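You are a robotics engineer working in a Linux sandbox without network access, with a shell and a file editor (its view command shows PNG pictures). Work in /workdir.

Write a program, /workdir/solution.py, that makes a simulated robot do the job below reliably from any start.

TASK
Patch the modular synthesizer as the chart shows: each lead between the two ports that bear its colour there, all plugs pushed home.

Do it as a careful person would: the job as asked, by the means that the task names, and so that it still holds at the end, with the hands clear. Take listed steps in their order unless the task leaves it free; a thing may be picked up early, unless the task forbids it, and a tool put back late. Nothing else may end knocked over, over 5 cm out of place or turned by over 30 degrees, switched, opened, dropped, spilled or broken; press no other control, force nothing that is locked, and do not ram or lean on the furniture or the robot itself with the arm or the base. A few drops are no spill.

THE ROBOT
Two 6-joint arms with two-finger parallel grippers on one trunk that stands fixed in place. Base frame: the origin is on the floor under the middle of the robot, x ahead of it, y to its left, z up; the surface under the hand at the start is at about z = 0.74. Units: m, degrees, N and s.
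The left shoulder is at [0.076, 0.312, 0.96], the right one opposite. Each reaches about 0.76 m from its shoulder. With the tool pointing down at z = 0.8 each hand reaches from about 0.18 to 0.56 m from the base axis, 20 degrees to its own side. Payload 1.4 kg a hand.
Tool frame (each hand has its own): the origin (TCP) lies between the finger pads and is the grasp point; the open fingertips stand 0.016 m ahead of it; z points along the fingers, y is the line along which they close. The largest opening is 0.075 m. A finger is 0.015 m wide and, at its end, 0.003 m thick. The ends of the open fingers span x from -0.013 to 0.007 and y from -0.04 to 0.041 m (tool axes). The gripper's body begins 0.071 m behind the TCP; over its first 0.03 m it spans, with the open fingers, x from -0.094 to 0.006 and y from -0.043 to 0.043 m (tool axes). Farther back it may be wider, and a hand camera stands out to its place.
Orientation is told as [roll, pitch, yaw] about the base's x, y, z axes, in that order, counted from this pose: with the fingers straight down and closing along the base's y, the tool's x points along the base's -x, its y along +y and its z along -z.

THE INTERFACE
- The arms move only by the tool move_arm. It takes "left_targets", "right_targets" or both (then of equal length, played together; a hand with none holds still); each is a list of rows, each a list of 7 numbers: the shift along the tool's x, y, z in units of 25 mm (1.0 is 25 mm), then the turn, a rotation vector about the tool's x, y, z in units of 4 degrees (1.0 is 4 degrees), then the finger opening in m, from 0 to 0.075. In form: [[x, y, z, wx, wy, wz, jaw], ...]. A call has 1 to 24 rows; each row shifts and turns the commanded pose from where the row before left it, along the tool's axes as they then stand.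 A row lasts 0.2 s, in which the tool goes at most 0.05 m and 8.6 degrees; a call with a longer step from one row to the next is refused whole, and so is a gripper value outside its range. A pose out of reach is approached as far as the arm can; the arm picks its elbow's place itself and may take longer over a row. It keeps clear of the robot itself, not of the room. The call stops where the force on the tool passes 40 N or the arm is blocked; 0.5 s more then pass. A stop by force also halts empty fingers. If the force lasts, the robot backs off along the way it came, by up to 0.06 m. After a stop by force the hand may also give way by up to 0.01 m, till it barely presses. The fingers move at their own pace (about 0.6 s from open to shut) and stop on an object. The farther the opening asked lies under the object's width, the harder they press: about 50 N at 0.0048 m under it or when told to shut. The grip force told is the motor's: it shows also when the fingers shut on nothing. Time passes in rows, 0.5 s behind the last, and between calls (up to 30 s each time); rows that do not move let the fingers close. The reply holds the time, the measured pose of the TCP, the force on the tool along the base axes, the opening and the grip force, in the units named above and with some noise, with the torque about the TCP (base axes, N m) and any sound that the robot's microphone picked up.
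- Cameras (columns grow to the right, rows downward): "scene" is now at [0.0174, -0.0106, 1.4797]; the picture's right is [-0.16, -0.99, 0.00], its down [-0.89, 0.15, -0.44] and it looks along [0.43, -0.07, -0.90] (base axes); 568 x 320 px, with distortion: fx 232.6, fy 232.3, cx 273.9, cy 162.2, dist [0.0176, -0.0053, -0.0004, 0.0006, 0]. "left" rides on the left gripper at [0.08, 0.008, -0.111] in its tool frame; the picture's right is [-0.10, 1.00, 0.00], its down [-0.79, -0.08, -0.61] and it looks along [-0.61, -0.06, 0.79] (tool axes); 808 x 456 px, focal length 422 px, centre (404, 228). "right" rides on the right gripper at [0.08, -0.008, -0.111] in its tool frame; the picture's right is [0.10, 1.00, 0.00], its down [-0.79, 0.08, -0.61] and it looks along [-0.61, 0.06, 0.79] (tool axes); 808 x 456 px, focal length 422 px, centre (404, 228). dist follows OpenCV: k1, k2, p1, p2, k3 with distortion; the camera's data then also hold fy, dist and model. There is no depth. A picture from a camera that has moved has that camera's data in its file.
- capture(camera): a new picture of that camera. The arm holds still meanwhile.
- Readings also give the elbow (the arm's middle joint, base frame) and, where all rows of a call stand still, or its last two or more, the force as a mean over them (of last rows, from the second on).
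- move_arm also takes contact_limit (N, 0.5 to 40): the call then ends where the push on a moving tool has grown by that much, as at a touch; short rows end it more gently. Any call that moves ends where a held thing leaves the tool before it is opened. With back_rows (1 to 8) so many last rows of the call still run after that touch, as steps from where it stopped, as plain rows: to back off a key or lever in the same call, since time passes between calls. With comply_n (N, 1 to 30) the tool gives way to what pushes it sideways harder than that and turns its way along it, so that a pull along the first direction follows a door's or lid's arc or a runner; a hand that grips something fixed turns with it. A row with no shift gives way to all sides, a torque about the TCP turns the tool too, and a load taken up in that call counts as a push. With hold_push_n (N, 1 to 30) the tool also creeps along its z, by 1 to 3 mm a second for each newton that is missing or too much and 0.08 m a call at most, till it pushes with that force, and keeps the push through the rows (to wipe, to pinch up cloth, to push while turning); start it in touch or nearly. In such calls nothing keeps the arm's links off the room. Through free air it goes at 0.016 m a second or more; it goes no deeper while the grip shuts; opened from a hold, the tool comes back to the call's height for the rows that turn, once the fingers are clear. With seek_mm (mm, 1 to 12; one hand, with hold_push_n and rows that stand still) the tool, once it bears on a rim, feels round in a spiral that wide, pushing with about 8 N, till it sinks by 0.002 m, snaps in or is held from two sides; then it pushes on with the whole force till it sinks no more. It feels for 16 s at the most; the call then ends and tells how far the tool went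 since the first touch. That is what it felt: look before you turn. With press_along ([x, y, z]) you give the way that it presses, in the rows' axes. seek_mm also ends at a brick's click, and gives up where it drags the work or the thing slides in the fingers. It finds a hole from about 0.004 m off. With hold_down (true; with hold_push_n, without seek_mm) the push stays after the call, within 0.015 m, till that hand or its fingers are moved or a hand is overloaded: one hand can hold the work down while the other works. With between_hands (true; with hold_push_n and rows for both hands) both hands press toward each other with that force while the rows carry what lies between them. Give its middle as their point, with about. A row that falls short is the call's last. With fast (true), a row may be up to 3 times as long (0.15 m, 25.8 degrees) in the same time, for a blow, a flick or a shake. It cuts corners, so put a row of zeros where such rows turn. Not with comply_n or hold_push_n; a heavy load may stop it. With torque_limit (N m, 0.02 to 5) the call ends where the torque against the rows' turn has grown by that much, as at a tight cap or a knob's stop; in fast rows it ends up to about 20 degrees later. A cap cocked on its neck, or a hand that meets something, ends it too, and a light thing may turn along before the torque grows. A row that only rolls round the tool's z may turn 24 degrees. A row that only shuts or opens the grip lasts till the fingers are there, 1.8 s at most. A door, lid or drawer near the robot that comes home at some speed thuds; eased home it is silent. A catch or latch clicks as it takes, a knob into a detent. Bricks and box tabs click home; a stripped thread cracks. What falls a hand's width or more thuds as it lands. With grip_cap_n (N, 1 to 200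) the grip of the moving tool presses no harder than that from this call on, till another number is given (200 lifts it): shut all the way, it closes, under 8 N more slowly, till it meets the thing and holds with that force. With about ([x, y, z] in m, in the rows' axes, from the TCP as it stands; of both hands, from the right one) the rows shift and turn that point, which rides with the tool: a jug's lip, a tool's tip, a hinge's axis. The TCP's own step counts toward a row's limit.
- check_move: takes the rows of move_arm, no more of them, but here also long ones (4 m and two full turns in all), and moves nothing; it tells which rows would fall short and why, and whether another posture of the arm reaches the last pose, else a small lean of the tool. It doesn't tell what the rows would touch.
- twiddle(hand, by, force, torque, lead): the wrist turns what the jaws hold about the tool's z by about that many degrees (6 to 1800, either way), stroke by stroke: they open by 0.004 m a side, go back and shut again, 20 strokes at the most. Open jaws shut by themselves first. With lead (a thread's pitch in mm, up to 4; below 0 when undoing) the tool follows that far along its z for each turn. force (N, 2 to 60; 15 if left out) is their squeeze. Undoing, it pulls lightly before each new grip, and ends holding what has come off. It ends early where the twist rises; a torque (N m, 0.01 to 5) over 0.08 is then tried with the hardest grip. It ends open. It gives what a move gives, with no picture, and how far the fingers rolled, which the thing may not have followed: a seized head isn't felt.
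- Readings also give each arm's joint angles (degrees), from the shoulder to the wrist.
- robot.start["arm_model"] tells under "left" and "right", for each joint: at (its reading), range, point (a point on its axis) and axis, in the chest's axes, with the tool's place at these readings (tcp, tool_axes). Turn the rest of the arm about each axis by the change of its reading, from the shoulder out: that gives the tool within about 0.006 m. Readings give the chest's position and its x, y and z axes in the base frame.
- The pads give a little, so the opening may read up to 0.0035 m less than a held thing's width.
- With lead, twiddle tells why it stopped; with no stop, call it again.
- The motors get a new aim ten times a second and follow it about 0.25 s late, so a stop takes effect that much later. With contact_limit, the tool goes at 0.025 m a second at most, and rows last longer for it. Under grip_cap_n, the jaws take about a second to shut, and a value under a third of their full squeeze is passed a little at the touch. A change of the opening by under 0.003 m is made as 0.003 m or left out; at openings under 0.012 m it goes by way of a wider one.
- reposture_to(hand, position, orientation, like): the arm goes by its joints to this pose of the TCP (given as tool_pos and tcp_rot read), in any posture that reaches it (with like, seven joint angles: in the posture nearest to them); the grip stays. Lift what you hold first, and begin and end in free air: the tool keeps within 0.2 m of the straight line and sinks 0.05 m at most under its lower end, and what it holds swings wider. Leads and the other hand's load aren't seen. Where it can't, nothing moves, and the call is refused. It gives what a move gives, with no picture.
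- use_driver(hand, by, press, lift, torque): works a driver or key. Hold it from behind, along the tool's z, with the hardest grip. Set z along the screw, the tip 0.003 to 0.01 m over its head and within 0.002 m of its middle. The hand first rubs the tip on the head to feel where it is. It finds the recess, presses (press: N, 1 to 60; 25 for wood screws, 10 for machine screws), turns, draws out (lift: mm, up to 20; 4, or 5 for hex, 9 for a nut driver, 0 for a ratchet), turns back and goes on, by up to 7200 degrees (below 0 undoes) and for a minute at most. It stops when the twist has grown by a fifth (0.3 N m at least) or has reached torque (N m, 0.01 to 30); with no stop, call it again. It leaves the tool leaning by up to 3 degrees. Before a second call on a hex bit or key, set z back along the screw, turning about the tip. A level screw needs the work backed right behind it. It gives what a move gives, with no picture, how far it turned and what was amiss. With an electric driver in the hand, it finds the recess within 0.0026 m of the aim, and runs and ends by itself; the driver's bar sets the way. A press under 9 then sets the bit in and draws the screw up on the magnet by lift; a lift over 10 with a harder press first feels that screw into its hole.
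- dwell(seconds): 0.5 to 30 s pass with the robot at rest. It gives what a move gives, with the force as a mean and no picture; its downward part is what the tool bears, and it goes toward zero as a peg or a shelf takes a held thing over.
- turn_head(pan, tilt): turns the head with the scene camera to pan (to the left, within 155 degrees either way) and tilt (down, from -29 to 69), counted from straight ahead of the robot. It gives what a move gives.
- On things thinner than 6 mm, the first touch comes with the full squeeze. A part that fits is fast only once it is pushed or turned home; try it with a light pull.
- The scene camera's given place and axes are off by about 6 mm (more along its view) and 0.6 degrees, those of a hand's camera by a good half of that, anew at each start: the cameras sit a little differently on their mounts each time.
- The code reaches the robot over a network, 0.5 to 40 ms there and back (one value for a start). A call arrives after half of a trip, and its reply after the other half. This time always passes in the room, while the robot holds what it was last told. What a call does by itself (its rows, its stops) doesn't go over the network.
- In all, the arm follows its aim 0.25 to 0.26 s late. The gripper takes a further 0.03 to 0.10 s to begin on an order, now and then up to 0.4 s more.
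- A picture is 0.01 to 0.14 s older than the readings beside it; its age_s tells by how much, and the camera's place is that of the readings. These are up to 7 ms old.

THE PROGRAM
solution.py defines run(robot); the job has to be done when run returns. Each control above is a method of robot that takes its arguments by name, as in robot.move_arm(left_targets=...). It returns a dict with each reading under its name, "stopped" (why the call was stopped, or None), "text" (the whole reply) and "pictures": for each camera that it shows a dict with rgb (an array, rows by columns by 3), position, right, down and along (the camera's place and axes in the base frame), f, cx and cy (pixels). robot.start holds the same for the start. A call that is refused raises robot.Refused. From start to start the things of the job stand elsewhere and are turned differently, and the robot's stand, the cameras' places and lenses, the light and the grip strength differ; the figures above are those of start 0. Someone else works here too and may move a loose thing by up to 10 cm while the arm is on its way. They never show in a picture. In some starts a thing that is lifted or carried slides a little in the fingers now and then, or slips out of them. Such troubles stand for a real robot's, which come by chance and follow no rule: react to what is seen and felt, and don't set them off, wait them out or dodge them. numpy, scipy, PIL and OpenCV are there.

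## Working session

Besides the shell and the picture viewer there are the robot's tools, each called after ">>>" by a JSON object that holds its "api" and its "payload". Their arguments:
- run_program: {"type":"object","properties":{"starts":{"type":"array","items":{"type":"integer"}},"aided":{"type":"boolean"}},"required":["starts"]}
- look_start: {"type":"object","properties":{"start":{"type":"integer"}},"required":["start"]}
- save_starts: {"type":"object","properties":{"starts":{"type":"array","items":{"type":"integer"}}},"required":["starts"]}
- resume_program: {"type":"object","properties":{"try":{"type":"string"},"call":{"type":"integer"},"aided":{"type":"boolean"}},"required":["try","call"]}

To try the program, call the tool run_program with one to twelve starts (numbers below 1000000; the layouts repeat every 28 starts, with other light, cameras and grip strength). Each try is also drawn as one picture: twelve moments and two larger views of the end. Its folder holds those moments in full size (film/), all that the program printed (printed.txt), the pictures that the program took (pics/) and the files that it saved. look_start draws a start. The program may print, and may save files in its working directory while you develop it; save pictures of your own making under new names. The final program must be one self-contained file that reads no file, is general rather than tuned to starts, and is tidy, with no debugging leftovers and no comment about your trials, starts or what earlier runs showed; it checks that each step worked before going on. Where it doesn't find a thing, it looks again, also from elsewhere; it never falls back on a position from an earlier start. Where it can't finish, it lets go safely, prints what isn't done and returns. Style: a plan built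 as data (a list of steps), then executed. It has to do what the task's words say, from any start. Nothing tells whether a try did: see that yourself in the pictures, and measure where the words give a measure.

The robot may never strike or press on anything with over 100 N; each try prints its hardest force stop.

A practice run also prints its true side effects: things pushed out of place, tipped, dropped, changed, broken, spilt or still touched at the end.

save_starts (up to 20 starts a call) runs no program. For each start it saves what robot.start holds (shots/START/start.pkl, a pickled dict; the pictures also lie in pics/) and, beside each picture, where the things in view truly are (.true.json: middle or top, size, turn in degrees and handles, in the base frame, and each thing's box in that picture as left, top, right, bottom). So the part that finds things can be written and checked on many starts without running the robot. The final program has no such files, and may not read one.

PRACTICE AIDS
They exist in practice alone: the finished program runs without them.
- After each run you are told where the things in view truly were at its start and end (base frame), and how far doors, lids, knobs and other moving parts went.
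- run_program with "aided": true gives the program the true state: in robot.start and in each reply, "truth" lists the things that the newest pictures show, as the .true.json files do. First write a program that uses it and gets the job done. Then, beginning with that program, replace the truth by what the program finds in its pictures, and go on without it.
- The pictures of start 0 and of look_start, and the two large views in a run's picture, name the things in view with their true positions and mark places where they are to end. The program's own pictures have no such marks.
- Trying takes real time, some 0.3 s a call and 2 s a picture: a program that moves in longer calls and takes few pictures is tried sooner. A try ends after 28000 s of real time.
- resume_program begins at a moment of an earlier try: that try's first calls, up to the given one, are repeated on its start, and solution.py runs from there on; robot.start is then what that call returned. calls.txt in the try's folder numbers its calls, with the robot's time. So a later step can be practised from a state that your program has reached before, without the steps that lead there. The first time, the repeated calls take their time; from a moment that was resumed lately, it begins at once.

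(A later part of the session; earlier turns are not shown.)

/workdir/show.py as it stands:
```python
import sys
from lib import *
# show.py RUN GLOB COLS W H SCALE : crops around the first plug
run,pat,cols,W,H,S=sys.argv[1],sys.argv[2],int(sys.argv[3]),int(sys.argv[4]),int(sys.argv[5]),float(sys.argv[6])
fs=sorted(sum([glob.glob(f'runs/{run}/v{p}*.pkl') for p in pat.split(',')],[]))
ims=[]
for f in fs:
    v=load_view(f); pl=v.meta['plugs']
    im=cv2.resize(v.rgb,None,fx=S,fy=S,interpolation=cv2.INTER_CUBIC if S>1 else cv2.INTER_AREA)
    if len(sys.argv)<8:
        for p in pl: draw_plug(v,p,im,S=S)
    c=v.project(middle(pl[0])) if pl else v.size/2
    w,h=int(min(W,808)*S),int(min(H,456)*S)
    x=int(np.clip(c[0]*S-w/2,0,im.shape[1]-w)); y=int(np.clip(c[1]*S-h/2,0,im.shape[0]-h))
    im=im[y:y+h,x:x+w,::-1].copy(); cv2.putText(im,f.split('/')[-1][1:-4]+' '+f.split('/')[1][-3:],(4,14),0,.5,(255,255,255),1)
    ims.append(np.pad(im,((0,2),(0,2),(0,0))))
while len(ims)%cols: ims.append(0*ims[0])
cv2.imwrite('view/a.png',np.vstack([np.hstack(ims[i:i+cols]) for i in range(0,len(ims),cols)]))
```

```bash
cd /workdir && grep -A400 "CHECKPOINT turned 595" runs/053_start500045/log.txt | grep "fit\|hold \|panel\|capture" | head -24 | cut -c1-100; python3 show.py 053_start500045 '0599_seat*,061[0-9]_seat*,062[0-9]_seat*' 2 220 160 2.5; cp view/a.png view/b.png;  python3 show.py 053_start500044 '059[0-9]_after*right*,0610_seat*' 2 220 160 2.5; python3 - <<'E'
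import cv2,numpy as np
a,b=cv2.imread('/workdir/view/a.png'),cv2.imread('/workdir/view/b.png'); print(a.shape,b.shape)
cv2.imwrite('/workdir/view/a.png',np.vstack([b[:804],a]))
E
```

```text
#598 capture left 
#599 capture right 
   panel left 16 [1.  0.3]
   panel right 18 [0.6 0.2]
     fit 2 (0.002, 0.0012, 4) [0.59 0.28]
     fit 2 (0.007, 0.004, 22) [0.46 0.41]
   hold left True [ 2.8 -0.  26. ] 31.9 [15.4  1.7] tilt 7.6 
#617 capture left 
#618 capture right 
   panel left 12 [1.2 0.3]
   panel right 18 [0.4 0.2]
     fit 2 (0.002, 0.0012, 4) [0.44 0.36]
     fit 2 (0.007, 0.004, 22) [0.39 0.47]
   hold left True [ 2.4 -0.2 25.5] 33.5 [14.8  2.1] tilt 1.9 
#628 capture left 
#629 capture right 
   panel left 12 [0.8 0.3]
   panel right 18 [0.5 0.2]
     fit 2 (0.002, 0.0012, 4) [0.41 0.28]
     fit 2 (0.007, 0.004, 22) [0.39 0.36]
     fit 1 (0.002, 0.0012, 4) [0.47 0.25]
   hold left True [ 1.3 -0.2 26.1] 27.0 [15.   1.7] tilt 6.4 
#642 capture left 
#643 capture right 
(804, 1104, 3) (1206, 1104, 3)
```

View /workdir/view/a.png

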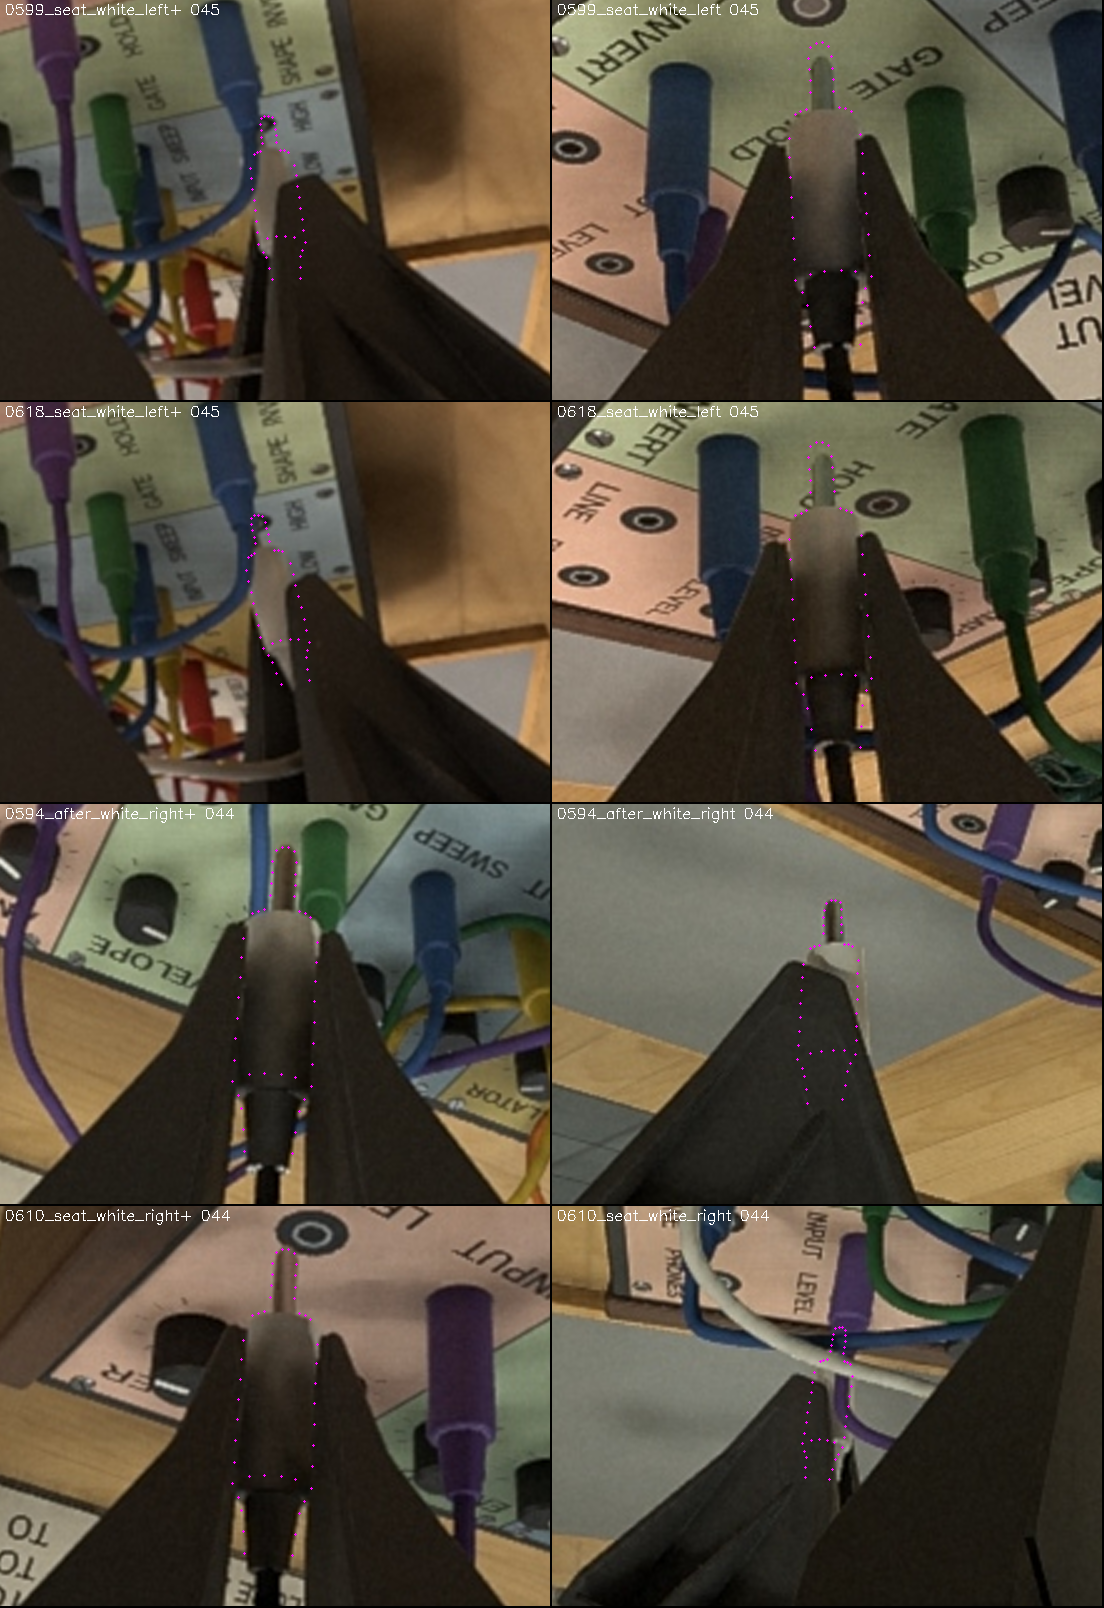

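```bash
cd /workdir && wc -l src/*.py dev.py && cat mk.sh && cat src/g_job.py
```

```text
  140 src/a_geom.py
  125 src/b_panel.py
  170 src/c_arm.py
  356 src/d_plug.py
   89 src/e_chart.py
  313 src/f_rig.py
  648 src/g_job.py
   84 dev.py
 1925 total
#!/bin/bash
cat src/*.py dev.py "$@" > solution.py


# ---------------------------------------------------------------- the job

PICK_SLANT, TAKE_SLANT, SEAT_SLANT = 57.0, 63.0, 16.0
TURNABLE = (-5.0, 74.0)     # slants from which a plug can be turned at the case's wall
SPRING = 6.0                # degrees by which a plug falls short of the slant that it is turned to
HEADINGS = (35, 50, 65, 80, 20)     # of a hand over a port, turned inward from straight ahead; the handiest first
# Places of the hand that watches a plug go in: how far behind the port and beside it (m), and its bearing.
WATCHING = ((0.04, 0.17, 55), (0.04, 0.19, 55), (0.02, 0.17, 60), (0.0, 0.17, 45), (0.0, 0.19, 45), (-0.03, 0.18, 40))
ROCKED = frame(turn(np.radians([0, -8, 0])), (0, 0, 0.018))     # as far as a hand moves from over a port to rock a plug
# Pushes on a plug till it snaps in: the force (N), and the tilts (degrees) toward the camera and sideways.
PUSHES = ((24, 0, 0), (30, 0, 0), (30, -4, 0), (30, 4, 0), (30, 0, 3), (30, 0, -3), (30, -7, 0), (24, 0, 0))


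class Job:
    def __init__(self, robot):
        self.rig = Rig(robot)
        self.hands = self.rig.hands
        self.leads = {}         # colour: its two ports, from the chart
        self.seated = {}        # port: colour
        self.inspected = {}     # the same, at the last check
        self.nearest = {}       # colour: the hand that last saw that lead lying loose
        self.setbacks = 0       # in the step in work; each one changes the way in which it is tried again

    @property
    def panel(self):
        return self.rig.calibration.panel()

    @property
    def holders(self):
        return [hand for hand in self.hands if hand.held is not None]

    def rest_pose(self, hand):
        return frame(tool_axes(0, -10, 0), (0.27, 0.40 * hand.side, 1.0))

    def rest(self, *hands):
        self.rig.travel({hand: self.rest_pose(hand) for hand in hands or self.hands})

    # ------------------------------------------------------------ getting to know the scene

    def survey(self):
        """Finds the panel and the chart roughly, with the head's camera."""
        rig = self.rig
        for hand in self.hands:
            hand.jaw = OPEN
        rig.move({hand: [frame(tool_axes(0, 0, 0), (0.25, 0.45 * hand.side, 1.02))] for hand in self.hands})
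        if self.setbacks:
            rig.call('turn_head', pan=(0, 20, -20)[self.setbacks % 3], tilt=60)
        scene = rig.picture('scene')
        (panel_score, panel), (chart_score, chart) = find_panel_roughly(scene), find_chart(scene)
        LOG('survey', round(panel_score, 2), round(chart_score, 2))
        if panel_score < 0.4 or chart_score < 0.3:
            raise Trouble('the synthesizer or its chart is not to be seen')
        rig.calibration.place_panel(panel)
        rig.chart = stood_on_table(chart, scene.pose[:3, 3])

    def calibrate(self, hand):
        """Learns from the panel how a hand and its camera truly stand."""
        rig, views, sightings = self.rig, [], 0
        if self.setbacks:
            self.survey()
        for y, distance, bearing, dip in ((0, .28, 0, 56), (-.05, .22, -35, 55), (.06, .2, -80, 62),
                                          (0, .24, -10, 42), (.05, .22, 20, 60)):
            hand.go(hand.aimed_at(apply(self.panel, (0.03, y * hand.side, 0)), distance, bearing * hand.side, dip))
            views.append(hand.look())
            seen = rig.sight_panel(hand, views[-1], None if sightings else find_panel_roughly(views[-1])[1]) is not None
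            if seen and not sightings:
                hand.cast = colour_cast(views[-1], self.panel)
            sightings += seen
        LOG('cast', hand.cast, sightings)
        if sightings < 4:
            raise Trouble('the panel is not seen clearly enough')
        tips = find_finger_tips(views, hand.link.camera, hand.width) or []
        rig.calibration.tips[hand.name] = [(corner, (uv - views[0].c) / views[0].f) for corner, uv in tips]
        rig.calibration.fit()
        hand.calibrated = True
        self.rest(hand)

    def read_chart(self):
        rig, hand = self.rig, self.hands[1 - self.setbacks % 2]
        if self.setbacks > 1:
            scene = rig.picture('scene')
            rig.chart = stood_on_table(find_chart(scene)[1], scene.pose[:3, 3])
        aim, distance = apply(rig.chart, (0.045, 0, 0)), (0.40, 0.44, 0.46, 0.38)[self.setbacks % 4]
        hand.jaw = 0.0
        rig.travel(rig.choose({hand: hand.aimed_at(aim, distance, -12 * hand.side, dip)} for dip in (24, 18, 12)))
        view = hand.look()
        self.rest(hand)
        score, chart = find_chart(view)
        KEEP(rig, view, 'chart')
        leads = read_dots(view, chart) if score > 0.5 else None
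        LOG('chart', round(score, 2), leads)
        if not leads:
            raise Trouble('the chart cannot be read')
        self.leads, rig.chart = leads, stood_on_table(chart, view.pose[:3, 3])

    # ------------------------------------------------------------ fetching a lead

    def level(self, point):
        """The height of a plug's axis if it lies at this place."""
        over_case = box_distance(CASE[:, :2], apply(inverse(self.panel), point)[:2]) < 0
        return PANEL_Z + RADIUS if over_case else TABLE_Z + 0.012

    def loose_plugs(self, view, colour, least=0.5):
        """The plugs of a colour that a picture shows lying about."""
        found = [(score, plug) for score, plug in spot_plugs(view, colour, self.level)
                 if score > 0.4 and not behind_chart(self.rig.chart, view.pose[:3, 3], middle(plug))]
        for score, plug in found: LOG('   plug', colour, round(score, 2), np.round(middle(plug), 4), np.round(plug[1], 2), TRUE(self.rig, colour, plug))
        return [plug for score, plug in found if score > max(least, 0.85 * found[0][0])]

    def vantages(self, colour):
        """Where to look for a lead: at the trays first, then over the whole table."""
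        hands = sorted(self.hands, key=lambda hand: hand is not self.nearest.get(colour))
        spots = [(hand, 0.34, 0.315, 90, 88) for hand in hands]
        spots += [(hand, x, y, 0, 78) for y in (0.12, 0.36) for hand in hands for x in (0.40, 0.31, 0.49, 0.23)]
        for hand, x, y, bearing, dip in spots:
            aim = np.array([x, self.panel[1, 3] + y * hand.side, TABLE_Z + 0.02])
            yield hand, [hand.aimed_at(aim, 0.33, bearing * hand.side, dip - less) for less in (0, 12, 24)]

    def grasps(self, plugs):
        """Ways {hand: pose} to pick up one of these plugs, the handiest first, each with its plug and hold."""
        for slant in (PICK_SLANT, 72, -PICK_SLANT, 90, -90):
            for plug in sorted(plugs, key=lambda p: abs(p[0][0] - 0.35)):
                for hand in sorted(self.hands, key=lambda h: -h.side * plug[0][1]):
                    yield {hand: picking(plug, hold_at(slant))}, plug, hold_at(slant)

    def search(self, colour):
        """Looks for a loose plug that a hand can pick up: (hand, plug, hold)."""
        for hand, poses in self.vantages(colour):
            try:
                hand.jaw = 0.0
                self.rig.travel(self.rig.choose({hand: pose, hand.other: self.rest_pose(hand.other)} for pose in poses))
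                view = hand.look()
                for other in set(self.leads) - set(self.seated.values()) - set(self.nearest) - {colour}:
                    if len(self.loose_plugs(view, other)) == 2:
                        self.nearest[other] = hand
                plugs = self.loose_plugs(view, colour)
                KEEP(self.rig, view, 'loose_' + colour, *plugs)
                ways = list(self.grasps(plugs))
                best = self.rig.choose(({h: lifted(pose, 0.012) for h, pose in way[0].items()} for way in ways),
                                       room=0.001, alone=True, index=True)
            except Trouble as trouble:
                LOG('   search:', trouble)
                continue
            return (*ways[best][0], *ways[best][1:])
        raise Trouble(f'the {colour} lead is not to be found')

    def pick_up(self, colour):
        rig = self.rig
        hand, plug, hold = self.search(colour)
        self.nearest[colour], hand.jaw = hand, 0.028
        for height in (0.07, 0.018, 0.018):
            rig.travel({hand: lifted(picking(plug, hold), height), hand.other: self.rest_pose(hand.other)})
            view = hand.look()
            mask_fingers(view, [(hand.pose, hand.width)], middle(plug))
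            plugs = self.loose_plugs(view, colour, 0.45)
            KEEP(rig, view, 'loose_' + colour, *plugs)
            if not plugs:
                raise Trouble(f'the {colour} plug is no longer there')
            before, plug = plug, min(plugs, key=lambda p: np.linalg.norm(middle(p) - middle(plug)))
            if height < 0.05 and np.linalg.norm((middle(plug) - middle(before))[:2]) < 0.008:
                break
        grasp = picking(plug, hold)
        hand.go(lifted(grasp, 0.010))
        hand.settle(lifted(grasp, 0.010), 2)
        hand.shift(-UP * 0.024, 0.002, contact_limit=6)
        self.close_on(hand, hold)
        hand.go(*(lifted(grasp, height) for height in (0.03, 0.10, 0.18) if hand.angles(lifted(grasp, height)) is not None))

    def close_on(self, hand, hold):
        hand.grip(0.0, grip_cap_n=200)
        if not 0.0075 < hand.width < 0.0125:
            hand.grip(0.028)
            raise Trouble('the fingers did not close on the plug')
        hand.held = hold

    # ------------------------------------------------------------ getting a plug into each hand

    def hang_pose(self, holder):
        roll = np.radians(-90 if slant_of(holder.held) > -20 else 90) * holder.side
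        return frame(tool_axes(0, -60, -30 * holder.side) @ turn(UP * roll), (0.35, 0.15 * holder.side, 1.22))

    def free_end(self, holder, pose):
        """About where the nose of a lead's free plug hangs."""
        return pose[:3, 3] - pose[:3, :3] @ holder.held[1] * 0.055 + (0.018, 0.012 * holder.side, -0.315)

    def passing(self, holder):
        """Poses in which the hands pass each other between hanging a lead and holding it side by side."""
        side = holder.side
        return {holder: frame(tool_axes(-45 * side, -15, 30 * side), (0.39, 0.30 * side, 1.11)),
                holder.other: frame(tool_axes(0, -50, 50 * side), (0.34, 0.14 * side, 0.95))}

    def take_free_end(self, colour, holder):
        """Lets the lead hang from one hand and takes its other plug with the other."""
        taker, side = holder.other, holder.side
        high = self.hang_pose(holder)
        if gap(holder.pose, high)[0] > 0.02:
            self.rest(taker)
            here = holder.pose[:3, 3]
            raised = [frame(high[:3, :3], (*(here + (high[:3, 3] - here) * share)[:2], max(here[2], 1.13))) for share in (0.2, 0.5, 0.8)]
            holder.go(*[pose for pose in raised if holder.angles(pose, 6.0) is not None][:1], high, step=0.025, ease=True)
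        around = self.free_end(holder, holder.pose)
        heading = compass((60, 45, 75)[self.setbacks % 3] * side)
        try:
            self.catch(colour, taker, (around, -UP), heading)
        except Trouble:
            taker.resync()
            taker.shift(-heading * np.clip((taker.pose[:3, 3] - around) @ heading + 0.1, 0, 0.1), 0.02)
            raise
        CHECKPOINT(self, 'taken')

    def catch(self, colour, hand, plug, heading):
        """Closes in along a heading on a plug that hangs about where it is expected, and grips it."""
        hold = hold_at(TAKE_SLANT, 0.0165, DEEP_PAD)

        def sight(*searches):
            view = hand.look()
            for spread, lean in searches:
                mask_fingers(view, [(hand.pose, hand.width)], middle(plug))
                score, found = find_hanging(view, colour, plug, spread, lean)
                LOG('   hanging', round(score, 2), np.round((found[0] - plug[0]) * 1000, 1), np.round(found[1], 2), np.round((middle(carried(inverse(hand.pose), found)) - middle(hold)) * 1000, 1), TRUE(self.rig, colour, found))
                if score > 0.52:
                    break
            KEEP(self.rig, view, 'hang_' + colour, found)
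            if score < 0.4:
                raise Trouble('the hanging plug is not to be seen')
            return found

        def grasp(short=0.0):
            """The hand stays upright, so that the cord passes between the fingers; the pads right a plug that leans."""
            return gripping((middle(plug) - UP * BARREL / 2 - short * heading, -UP), hold, heading)

        hand.jaw = OPEN
        self.rig.travel({hand: lifted(grasp(0.09), 0.02)})
        plug = sight((0.025, 0.15), (0.04, 0.4), (0.04, 0.9))
        hand.jaw = jaw = min(0.04 + 0.05 * np.linalg.norm(plug[1][:2]), OPEN)
        hand.go(grasp(0.045), step=0.015)
        first = plug = sight((0.01, 0.15), (0.02, 0.3))
        hand.go(grasp(0.003), step=0.015)
        for _ in range(8):
            before, plug = plug, sight((0.008, 0.15))
            if np.linalg.norm(middle(plug) - middle(first)) > 0.035:
                break
            if gap(grasp(), hand.pose)[0] > 0.007:
                hand.go(grasp(), step=0.015)
            elif np.linalg.norm(middle(plug) - middle(before)) < 0.007:
                hand.settle(grasp())
                self.close_on(hand, hold)
                view = hand.look()
                mask_fingers(view, [(hand.pose, hand.width)], middle(plug))
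                score, hand.held = fit_hold([view], colour, hand.pose, hold, (0.005, 0.005, 8))
                LOG('   caught', round(score, 2), round(slant_of(hand.held), 1), np.round(np.array(grip_of(hand.held)) * 1000, 1))
                KEEP(self.rig, view, 'caught_' + colour, carried(hand.pose, hand.held))
                if firmly_held(hand.held, TURNABLE, -0.003):
                    return
                hand.held = None
                hand.grip(jaw)
        raise Trouble('the hanging plug does not keep still')

    def hand_back(self, hand):
        """Lets go of a badly held plug so that it hangs from the other hand. The cord stays slack, as it keeps a kink."""
        holder, side = hand.other, hand.other.side
        high, heading = self.hang_pose(holder), compass(60 * side)
        axes = tool_axes(0, -TAKE_SLANT, 60 * side) @ turn(UP * np.radians(100 * side if slant_of(hand.held) < -20 else 0))
        low = frame(axes, self.free_end(holder, high) + 0.06 * UP - 0.025 * heading - axes @ hand.held[0])
        passing, facing = self.passing(holder), self.facing(0.19)
        self.rig.move({h: [facing[h], passing[h], last] for h, last in ((holder, high), (hand, low))})
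        hand.held = None
        hand.grip(0.04)
        hand.go(frame(p=-0.08 * heading) @ low)

    # ------------------------------------------------------------ turning plugs in the fingers
< truncated lines 286-368 >
...                  aims[hand] = best
            if not aims:
                return True
            self.swivel(aims, panels)
        raise Trouble('a plug does not turn in the fingers')

    # ------------------------------------------------------------ plugging in

    def over(self, hand, hold, port, heading):
        """The tool pose that has a held plug upright over a port."""
        return gripping((apply(self.panel, PORTS[port]) + UP * 0.024, -UP), hold, compass(-heading * hand.side))

    def has_room(self, hand, over, room=0.006, spare=4.0):
        """Whether a hand can push a plug home from this pose, and rock it."""
        angles = [hand.angles(pose, spare) for pose in (over, lifted(over, -0.03), over @ ROCKED)]
        return all(q is not None and self.rig.clearance({hand: q}, alone=True) >= room for q in angles)

    def station(self, hand, hold, port, headings=HEADINGS):
        """Poses for a hand over a port and for the other hand to watch from the side. With a plug of its own, that one
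        stands farther back if it can, so that the slack cord comes down behind the ports."""
        side, spot = hand.side, apply(self.panel, PORTS[port])
        overs = [(heading, self.over(hand, hold, port, heading)) for heading in headings]
        options = [{hand: over, hand.other: frame(tool_axes(0, -18, bearing * side), spot + (ahead, -apart * side, 0.09))}
                   for heading, over in overs if self.has_room(hand, over, 0.002, 2.0)
                   for ahead, apart, bearing in WATCHING if ahead <= 0.02 or (heading < 60 and hand.other.held is not None)]
        return options[self.rig.choose(({**o, hand: o[hand] @ ROCKED} for o in options), room=0.002, spare=2.0, index=True)]

    def hover(self, colour, hand, port, headings):
        """Brings a held plug over its port. Gives the hand's view there, the port's place and the hand's heading."""
        for _ in range(3):
            station = self.station(hand, hand.held, port, headings)
            rise = np.clip(2 * np.linalg.norm((station[hand] - hand.pose)[:2, 3]), 0.02, 0.08)
            self.rig.move({h: [lifted(pose, rise if h is hand else 0.03), pose] for h, pose in station.items()})
            CHECKPOINT(self, 'over')
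            views, panels, unseen = self.measure(colour, [hand], (0.002, 0.0012, 4), 'seat')
            if unseen or not firmly_held(hand.held, (-10, 36), 0.0025):
                raise Trouble('the plug has slid in the fingers')
            spot = apply(panels[hand], PORTS[port])
            error = tip_of(carried(hand.pose, hand.held)) - spot
            LOG('   tip - port', np.round(error * 1000, 1), np.round(carried(hand.pose, hand.held)[1], 2), 'heading', round(np.degrees(np.arctan2(-station[hand][1, 0], -station[hand][0, 0]))), 'ahead', round(station[hand.other][0, 3] - spot[0], 2))
            if np.linalg.norm(error[:2]) < 0.012:
                return views[hand], spot, -station[hand][:3, 0]
        raise Trouble('the plug does not come over its port')

    def seat(self, colour, hand, port):
        for attempt in range(3):
            view, spot, heading = self.hover(colour, hand, port, np.roll(HEADINGS, -attempt))
            aside = cord_across(view, set(self.seated.values()) - {'white'}, apply(self.panel, PORTS[port]))
            if aside is not None:
                self.brush(hand, spot, aside)
            self.lower_pin(hand, spot, heading)
            if self.push_home(hand, spot):
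                self.seated[port] = colour
                return self.let_go(hand)
            hand.shift(UP * 0.035, 0.005)
            hand.resync()
        raise Trouble('the plug does not go home')

    def brush(self, hand, spot, way):
        """Brushes a cord off a port with the held plug's pin."""
        for along, height in ((-0.007, 0.008), (-0.007, 0.0015), (0.003, 0.0015), (0.013, 0.0012), (0.009, 0.008)):
            miss = spot + along * way + height * UP - tip_of(carried(hand.pose, hand.held))
            hand.settle(frame(p=miss) @ hand.pose, 2)

    def lower_pin(self, hand, spot, heading):
        """Lowers the pin till it touches; where that is beside the port's mouth, it aims anew."""
        aim = spot - 0.0005 * heading * (1, 1, 0)
        for retry in range(3):
            if retry:
                hand.shift(UP * 0.008)
            for height in (0.007, 0.0025):
                hand.settle(gripping((aim + UP * (PIN + height), -UP), hand.held, heading))
            hand.shift(-UP * (PIN + 0.0045), 0.002, contact_limit=8)
            miss = tip_of(carried(hand.pose, hand.held)) - spot
            LOG('   nose', round((miss[2] + PIN) * 1000, 1), np.round(miss * 1000, 1))
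            if miss[2] < -0.002 or np.linalg.norm(miss[:2]) < 0.0012:
                return
            aim = aim - 0.6 * np.clip(miss, -0.003, 0.003) * (1, 1, 0)

    def push_home(self, hand, spot):
        """Feels the pin into the port and pushes, rocking the plug if it binds. Tells whether it snapped in."""
        def depth():
            return spot[2] - tip_of(carried(hand.pose, hand.held))[2]

        def push(rows, force, **options):
            down = [float(v) for v in -UP @ hand.pose[:3, :3]]
            hand.send(rows, hold_push_n=force, press_along=down, **options)
            hand.resync()
            self.rig.check_holds()
            LOG('   nose', round((PIN - depth()) * 1000, 1), heard(self.rig.reply, 'snap'))
            return heard(self.rig.reply, 'snap')

        if depth() < 0.0025:
            if push([[0.0] * 7] * 4, PUSHES[0][0], seek_mm=6):
                return True
            if depth() < 0.006:
                return False
        for before, now in zip(PUSHES[:1] + PUSHES, PUSHES):
            _, pitch, lean = np.subtract(now, before) / 4 / 6
            rows = [[0.0] * 7] * 2 + [[0, 0, 0, float(lean), float(pitch), 0, 0]] * 6
            if push(rows, now[0], about=[float(v) for v in hand.held[0]]):
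                return True
            if self.rig.reply['stopped'] or depth() > PIN + 0.009:
                break
        return False

    def let_go(self, hand):
        """Takes the push off a seated plug, opens and draws back."""
        for _ in range(3):
            push = self.rig.reply[hand.name + '_ft_force'][2]
            if push > 10:
                hand.shift(UP * min((push - 3) / 3500, 0.006))
        hand.held = None
        hand.grip(0.02)
        hand.go(hand.pose @ frame(p=(0.004, 0, -0.03)), lifted(hand.pose @ frame(p=(0.03, 0, -0.06)), 0.02))

    def regrip(self, hand, port, height=0.0):
        """Grips the plug that stands in a port, so far from home. Gives the port's place."""
        rig, hold = self.rig, hold_at(self.slants(hand, port)[1], 0.016)
        station = self.station(hand, hold, port)
        heading, hand.jaw = -station[hand][:3, 0], 0.022
        station[hand] = lifted(station[hand] @ frame(p=(0.03, 0, -0.03)), 0.01)
        rig.move({h: [lifted(pose, 0.04), pose] for h, pose in station.items()})
        spot = apply(rig.sight_with_both({h: h.look() for h in self.hands})[hand], PORTS[port])
        grasp = gripping((spot + UP * height, -UP), hold, heading)
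        hand.go(grasp @ frame(p=(0.015, 0, -0.015)), grasp, step=0.01)
        hand.settle(grasp, 2)
        self.close_on(hand, hold)
        return spot

    def unplug(self, hand, port):
        """Draws a lead's one seated plug out again."""
        self.regrip(hand, port)
        del self.seated[port]
        pops = self.rig.pops
        hand.shift(UP * 0.03, 0.003)
        self.rig.pops = pops
        hand.resync()
        hand.go(lifted(hand.pose, 0.06))

    # ------------------------------------------------------------ one lead, whatever has happened to it

    def patch(self, colour):
        ports = self.leads.get(colour, ())
        if self.setbacks == 4 and len(self.holders) == 1 and not set(ports) & set(self.seated):
            self.put_down()
        for _ in range(12):
            done = [port for port in ports if port in self.seated]
            if len(done) == len(ports):
                return
            if done and list(self.seated)[-1] != done[0]:
                raise Trouble('one plug is out, and the cord lies under others')
            if done:
                self.unplug(self.holders[0].other if self.holders else self.hands[ports.index(done[0])], done[0])
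            elif not self.holders:
                self.pick_up(colour)
                CHECKPOINT(self, 'picked')
            elif len(self.holders) == 1:
                self.take_free_end(colour, self.holders[0])
            elif self.ready_both(colour):
                CHECKPOINT(self, 'turned')
                for hand, port in zip(self.hands, ports):
                    self.seat(colour, hand, port)
                    CHECKPOINT(self, 'seated')
        raise Trouble('the plugs cannot be got into a good hold')

    # ------------------------------------------------------------ checking the work

    def doubtful_plugs(self):
        """Looks at the plugs that went in. Gives {port: (score, height)} of those that are not seen to be home."""
        rig, doubtful = self.rig, dict.fromkeys(self.seated, (0.0, 0.0))
        for y, bearing, dip in ((0.06, -10, 50), (0.06, -70, 58), (0.06, 25, 56)):
            for hand in self.hands:
                if not any(PORTS[port][1] * hand.side > 0 for port in doubtful):
                    continue
                aim, hand.jaw = apply(self.panel, (0.035, y * hand.side, 0.01)), 0.0
                rig.travel(rig.choose({hand: hand.aimed_at(aim, 0.25, bearing * hand.side, dip + more),
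                                       hand.other: self.rest_pose(hand.other)} for more in (0, 6, -6, 12)))
                view = hand.look()
                rig.sight_with_both({hand: view})
                KEEP(rig, view, 'end')
                for port in list(doubtful):
                    spot = apply(self.panel, PORTS[port])
                    mask_fingers(view, [(hand.pose, hand.width)], spot)
                    score, height = find_standing(view, self.seated[port], spot)
                    LOG('   standing', port, self.seated[port], round(score, 2), round(height * 1000, 1))
                    doubtful[port] = best_of([doubtful[port], (score, height)])
                    if score > 0.36 and height < 0.0035:
                        del doubtful[port]
        self.rest()
        return doubtful

    def inspect(self):
        """Strikes off a plug that is out and pushes on one that stands proud. One that is only hidden, behind
        others, counts as home by its snap."""
        if self.seated == self.inspected and not (self.rig.pops or self.setbacks):
            return
        doubtful = self.doubtful_plugs()
        LOG('faults', doubtful, self.rig.pops)
        proud = [port for port, (score, _) in doubtful.items() if score > 0.36]
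        for rank, port in enumerate(sorted(set(doubtful) - set(proud), key=doubtful.get)):
            if doubtful[port][0] < 0.15 or rank < self.rig.pops:
                del self.seated[port]
        self.inspected, self.rig.pops = dict(self.seated), 0
        for port in proud:
            hand = self.hands[self.leads[self.seated[port]].index(port)]
            self.push_home(hand, self.regrip(hand, port, doubtful[port][1]))
            self.let_go(hand)
        if proud:
            raise Trouble(f'a {self.seated[proud[0]]} plug stands proud')

    # ------------------------------------------------------------ after trouble

    def back_off(self):
        """Grips firmly what is held, frees the empty fingers and rises clear."""
        for hand in self.hands:
            hand.resync()
            hand.grip(0.0 if hand.held is not None else max(hand.jaw, 0.022), grip_cap_n=200)
        self.rig.move({h: [h.in_reach(lifted(h.pose, np.clip(0.92 - h.pose[2, 3], 0, 0.12)))] for h in self.hands}, step=0.02)

    def put_down(self):
        """Lays what is held on the table beside the case; on the panel if the lead's other end is in."""
        if len(self.holders) == 2:
            self.hand_back(self.hands[1 - self.setbacks % 2])
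        for hand in self.holders:
            self.rest(hand.other)
            if len(self.seated) % 2:
                low = self.facing(0.06)[hand]
            else:
                low = frame(tool_axes(0, -30, 60 * hand.side), (0.36, self.panel[1, 3] + 0.26 * hand.side, 0.775))
                self.rig.travel({hand: frame(p=(0, 0.12 * hand.side, 0.30)) @ low}, step=0.025, ease=True)
            hand.go(low, step=0.02, contact_limit=15)
            hand.held = None
            hand.grip(0.03)
            hand.go(lifted(hand.pose, 0.08))

    def finish(self):
        """Opens the hands and takes them clear of the work."""
        for hand in self.holders:
            hand.held = None
            hand.grip(0.03)
        for hands in ([self.hands], [self.hands[:1], self.hands[1:]], [self.hands[1:], self.hands[:1]])[self.setbacks]:
            self.rest(*hands)


# ---------------------------------------------------------------- the plan

Step = namedtuple('Step', 'name action arguments tries vital')


def make_plan(job):
    """The steps in their order. The second round of patching has work only where the first has left some."""
    preparation = [Step('find the synthesizer', job.survey, (), 4, True),
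                   *(Step(f'gauge the {hand.name} arm', job.calibrate, (hand,), 3, True) for hand in job.hands[::-1]),
                   Step('read the chart', job.read_chart, (), 6, True)]
    patching = [*(Step(f'patch the {colour} lead', job.patch, (colour,), 7, False) for colour in LEAD_HUES),
                Step('check that the plugs are home', job.inspect, (), 3, False)]
    return preparation + patching + patching


def attempt(action, *arguments):
    """Carries out an action. Gives the trouble that ended it, or None."""
    try:
        action(*arguments)
    except Trouble as trouble:
        LOG('TROUBLE', trouble)
        return trouble
    return None


def execute(job, step):
    """Tries a step till it has worked. Tells whether it has."""
    LOG('=======', step.arguments[0] if step.action == job.patch else step.name)
    for job.setbacks in range(step.tries):
        trouble = attempt(step.action, *step.arguments)
        if trouble is None:
            CHECKPOINT(job, 'done')
            return True
        DEV_TROUBLE(job)
        attempt(job.back_off)
    print(f'Could not {step.name}: {trouble}.')
    return False


def run(robot):
    job = Job(Counted(robot))
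    for step in make_plan(job):
        if not execute(job, step) and (step.vital or not execute(job, Step('put the lead down', job.put_down, (), 3, True))):
            break
    execute(job, Step('take the hands clear', job.finish, (), 3, True))
    left = [colour for colour, ports in job.leads.items() if not set(ports) <= set(job.seated)]
    if left or not job.leads:
        print('Not patched:', ', '.join(left) or 'any lead')
```

```bash
cd /workdir && sed -n 246,345p src/g_job.py
```

```text
                hand.go(grasp(), step=0.015)
            elif np.linalg.norm(middle(plug) - middle(before)) < 0.007:
                hand.settle(grasp())
                self.close_on(hand, hold)
                view = hand.look()
                mask_fingers(view, [(hand.pose, hand.width)], middle(plug))
                score, hand.held = fit_hold([view], colour, hand.pose, hold, (0.005, 0.005, 8))
                LOG('   caught', round(score, 2), round(slant_of(hand.held), 1), np.round(np.array(grip_of(hand.held)) * 1000, 1))
                KEEP(self.rig, view, 'caught_' + colour, carried(hand.pose, hand.held))
                if firmly_held(hand.held, TURNABLE, -0.003):
                    return
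                hand.held = None
                hand.grip(jaw)
        raise Trouble('the hanging plug does not keep still')

    def hand_back(self, hand):
        """Lets go of a badly held plug so that it hangs from the other hand. The cord stays slack, as it keeps a kink."""
        holder, side = hand.other, hand.other.side
        high, heading = self.hang_pose(holder), compass(60 * side)
        axes = tool_axes(0, -TAKE_SLANT, 60 * side) @ turn(UP * np.radians(100 * side if slant_of(hand.held) < -20 else 0))
        low = frame(axes, self.free_end(holder, high) + 0.06 * UP - 0.025 * heading - axes @ hand.held[0])
        passing, facing = self.passing(holder), self.facing(0.19)
        self.rig.move({h: [facing[h], passing[h], last] for h, last in ((holder, high), (hand, low))})
        hand.held = None
        hand.grip(0.04)
        hand.go(frame(p=-0.08 * heading) @ low)

    # ------------------------------------------------------------ turning plugs in the fingers

    def facing(self, height=0.12):
        """Poses over the panel from which each hand sees the ports and the other's plug."""
        centre = apply(self.panel, (-0.005, 0, height)) * (1, 0.6, 1)
        return {hand: frame(tool_axes(0, -12, -28 * hand.side), centre + (0, 0.093 * hand.side, 0)) for hand in self.hands}

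    def measure(self, colour, hands, spread, tag):
        """Looks with both cameras and learns how these hands hold their plugs, which may have changed by spread
        (m, degrees). Gives the views, the panel as each hand has to take it, and the hands whose plugs were not seen."""
        views = {hand: hand.look() for hand in self.hands}
        panels = self.rig.sight_with_both(views)
        tools = {hand: view.pose @ inverse(hand.link.camera_in_tool()) for hand, view in views.items()}
        unseen = []
        for hand in hands:
            for view in views.values():
                mask_fingers(view, [(tools[h], h.width) for h in self.hands], middle(carried(tools[hand], hand.held)))
            hold = track_hold(views[hand], views[hand.other], colour, tools[hand], hand.held, spread)
            if hold is None:
                unseen.append(hand)
            else:
                hand.held = hold
            LOG('   hold', hand.name, hold is not None, np.round(hand.held[0] * 1000, 1), round(slant_of(hand.held), 1), np.round(np.array(grip_of(hand.held)) * 1000, 1), TRUTH(self.rig, colour, hand))
            for view in views.values(): KEEP(self.rig, view, f'{tag}_{colour}_{hand.name}', carried(tools[hand], hand.held))
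        return views, panels, unseen

    def slants(self, hand, port):
        """The least, the best and the greatest slant of a plug with which a hand comes handily at a port."""
        poses = {slant: self.over(hand, hold_at(slant), port, HEADINGS[0]) for slant in range(-4, 33, 2)}
        fit = [slant for slant, pose in poses.items() if self.has_room(hand, pose)] or [-4, 12]
        return fit[0], min(max(SEAT_SLANT, fit[0] + 8), fit[-1] - 5), fit[-1] + 1

    def wall_pose(self, hand, aim, done, depth, panel):
        """The tool pose that has the pin's tip so deep in the case's back wall, with a share of its turn to the slant
        aim done."""
        axes = panel[:3, :3] @ tool_axes(0, -17 * (1 - done) + (4 - aim) * done, -8 * hand.side)
        spot = (CASE[1, 0] + PIN_RADIUS - depth, 0.09 * hand.side - np.clip(self.panel[1, 3] / 2, -0.05, 0.05), -0.012)
        tip = tip_of(swivelled(hand.held, slant_of(hand.held) * (1 - done) + aim * done))
        return hand.in_reach(frame(axes, apply(panel, spot) - axes @ tip), tip)

    def swivel(self, aims, panels):
        """Presses lightly held plugs' pins against the case's back wall till the plugs have the slants {hand: aim}."""
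        rig, outward = self.rig, self.panel[:3, 0]

        def pose(hand, done, depth, height=0.0):
            if hand not in aims:
                done, depth = 0, -0.012
            return lifted(self.wall_pose(hand, aims.get(hand, SEAT_SLANT) - SPRING, done, depth, panels[hand]), height)

        rig.move({h: [pose(h, 0, -0.012, 0.11), pose(h, 0, -0.008, 0.02), pose(h, 0, -0.008)] for h in self.hands})
        CHECKPOINT(self, 'wall')
        rig.squeeze(aims, 3)
        rig.move({hand: [pose(hand, done, depth) for done, depth in ((0, 0.002), (0.25, 0.006), (0.85, 0.006))]
                  for hand in aims}, step=0.003, contact_limit=25)
        for _ in range(6):
            short = {hand: (hand.pose - pose(hand, 1, 0))[:3, 3] @ outward for hand in aims}
            LOG('   short', np.round(np.array(list(short.values())) * 1000, 1), np.round(list(aims.values())))
            if max(short.values()) < 0.001:
                break
            rig.play({hand: [frame(p=-outward * np.clip(by, 0.0015, 0.004) * (by >= 0.001)) @ hand.commanded]
                      for hand, by in short.items()})
        rig.squeeze(aims, 200)
        for hand, aim in aims.items():
            hand.held = swivelled(hand.held, aim)
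        facing = self.facing()
        rig.move({h: [pose(h, 0, -0.015), pose(h, 0, -0.015, 0.12), facing[h]] for h in self.hands})

    def ready_both(self, colour):
        """Gets both held plugs fit for their ports. Tells whether they are; if not, a badly held one now hangs free."""
        upper = max(self.hands, key=lambda hand: hand.pose[2, 3])
        if upper.pose[2, 3] > 1.12:
            self.rig.move({hand: [self.passing(upper)[hand], self.facing(0.19)[hand]] for hand in self.hands})
        self.rig.move({hand: [lifted(hand.pose, max(0.0, pose[2, 3] - hand.pose[2, 3])), pose]
```

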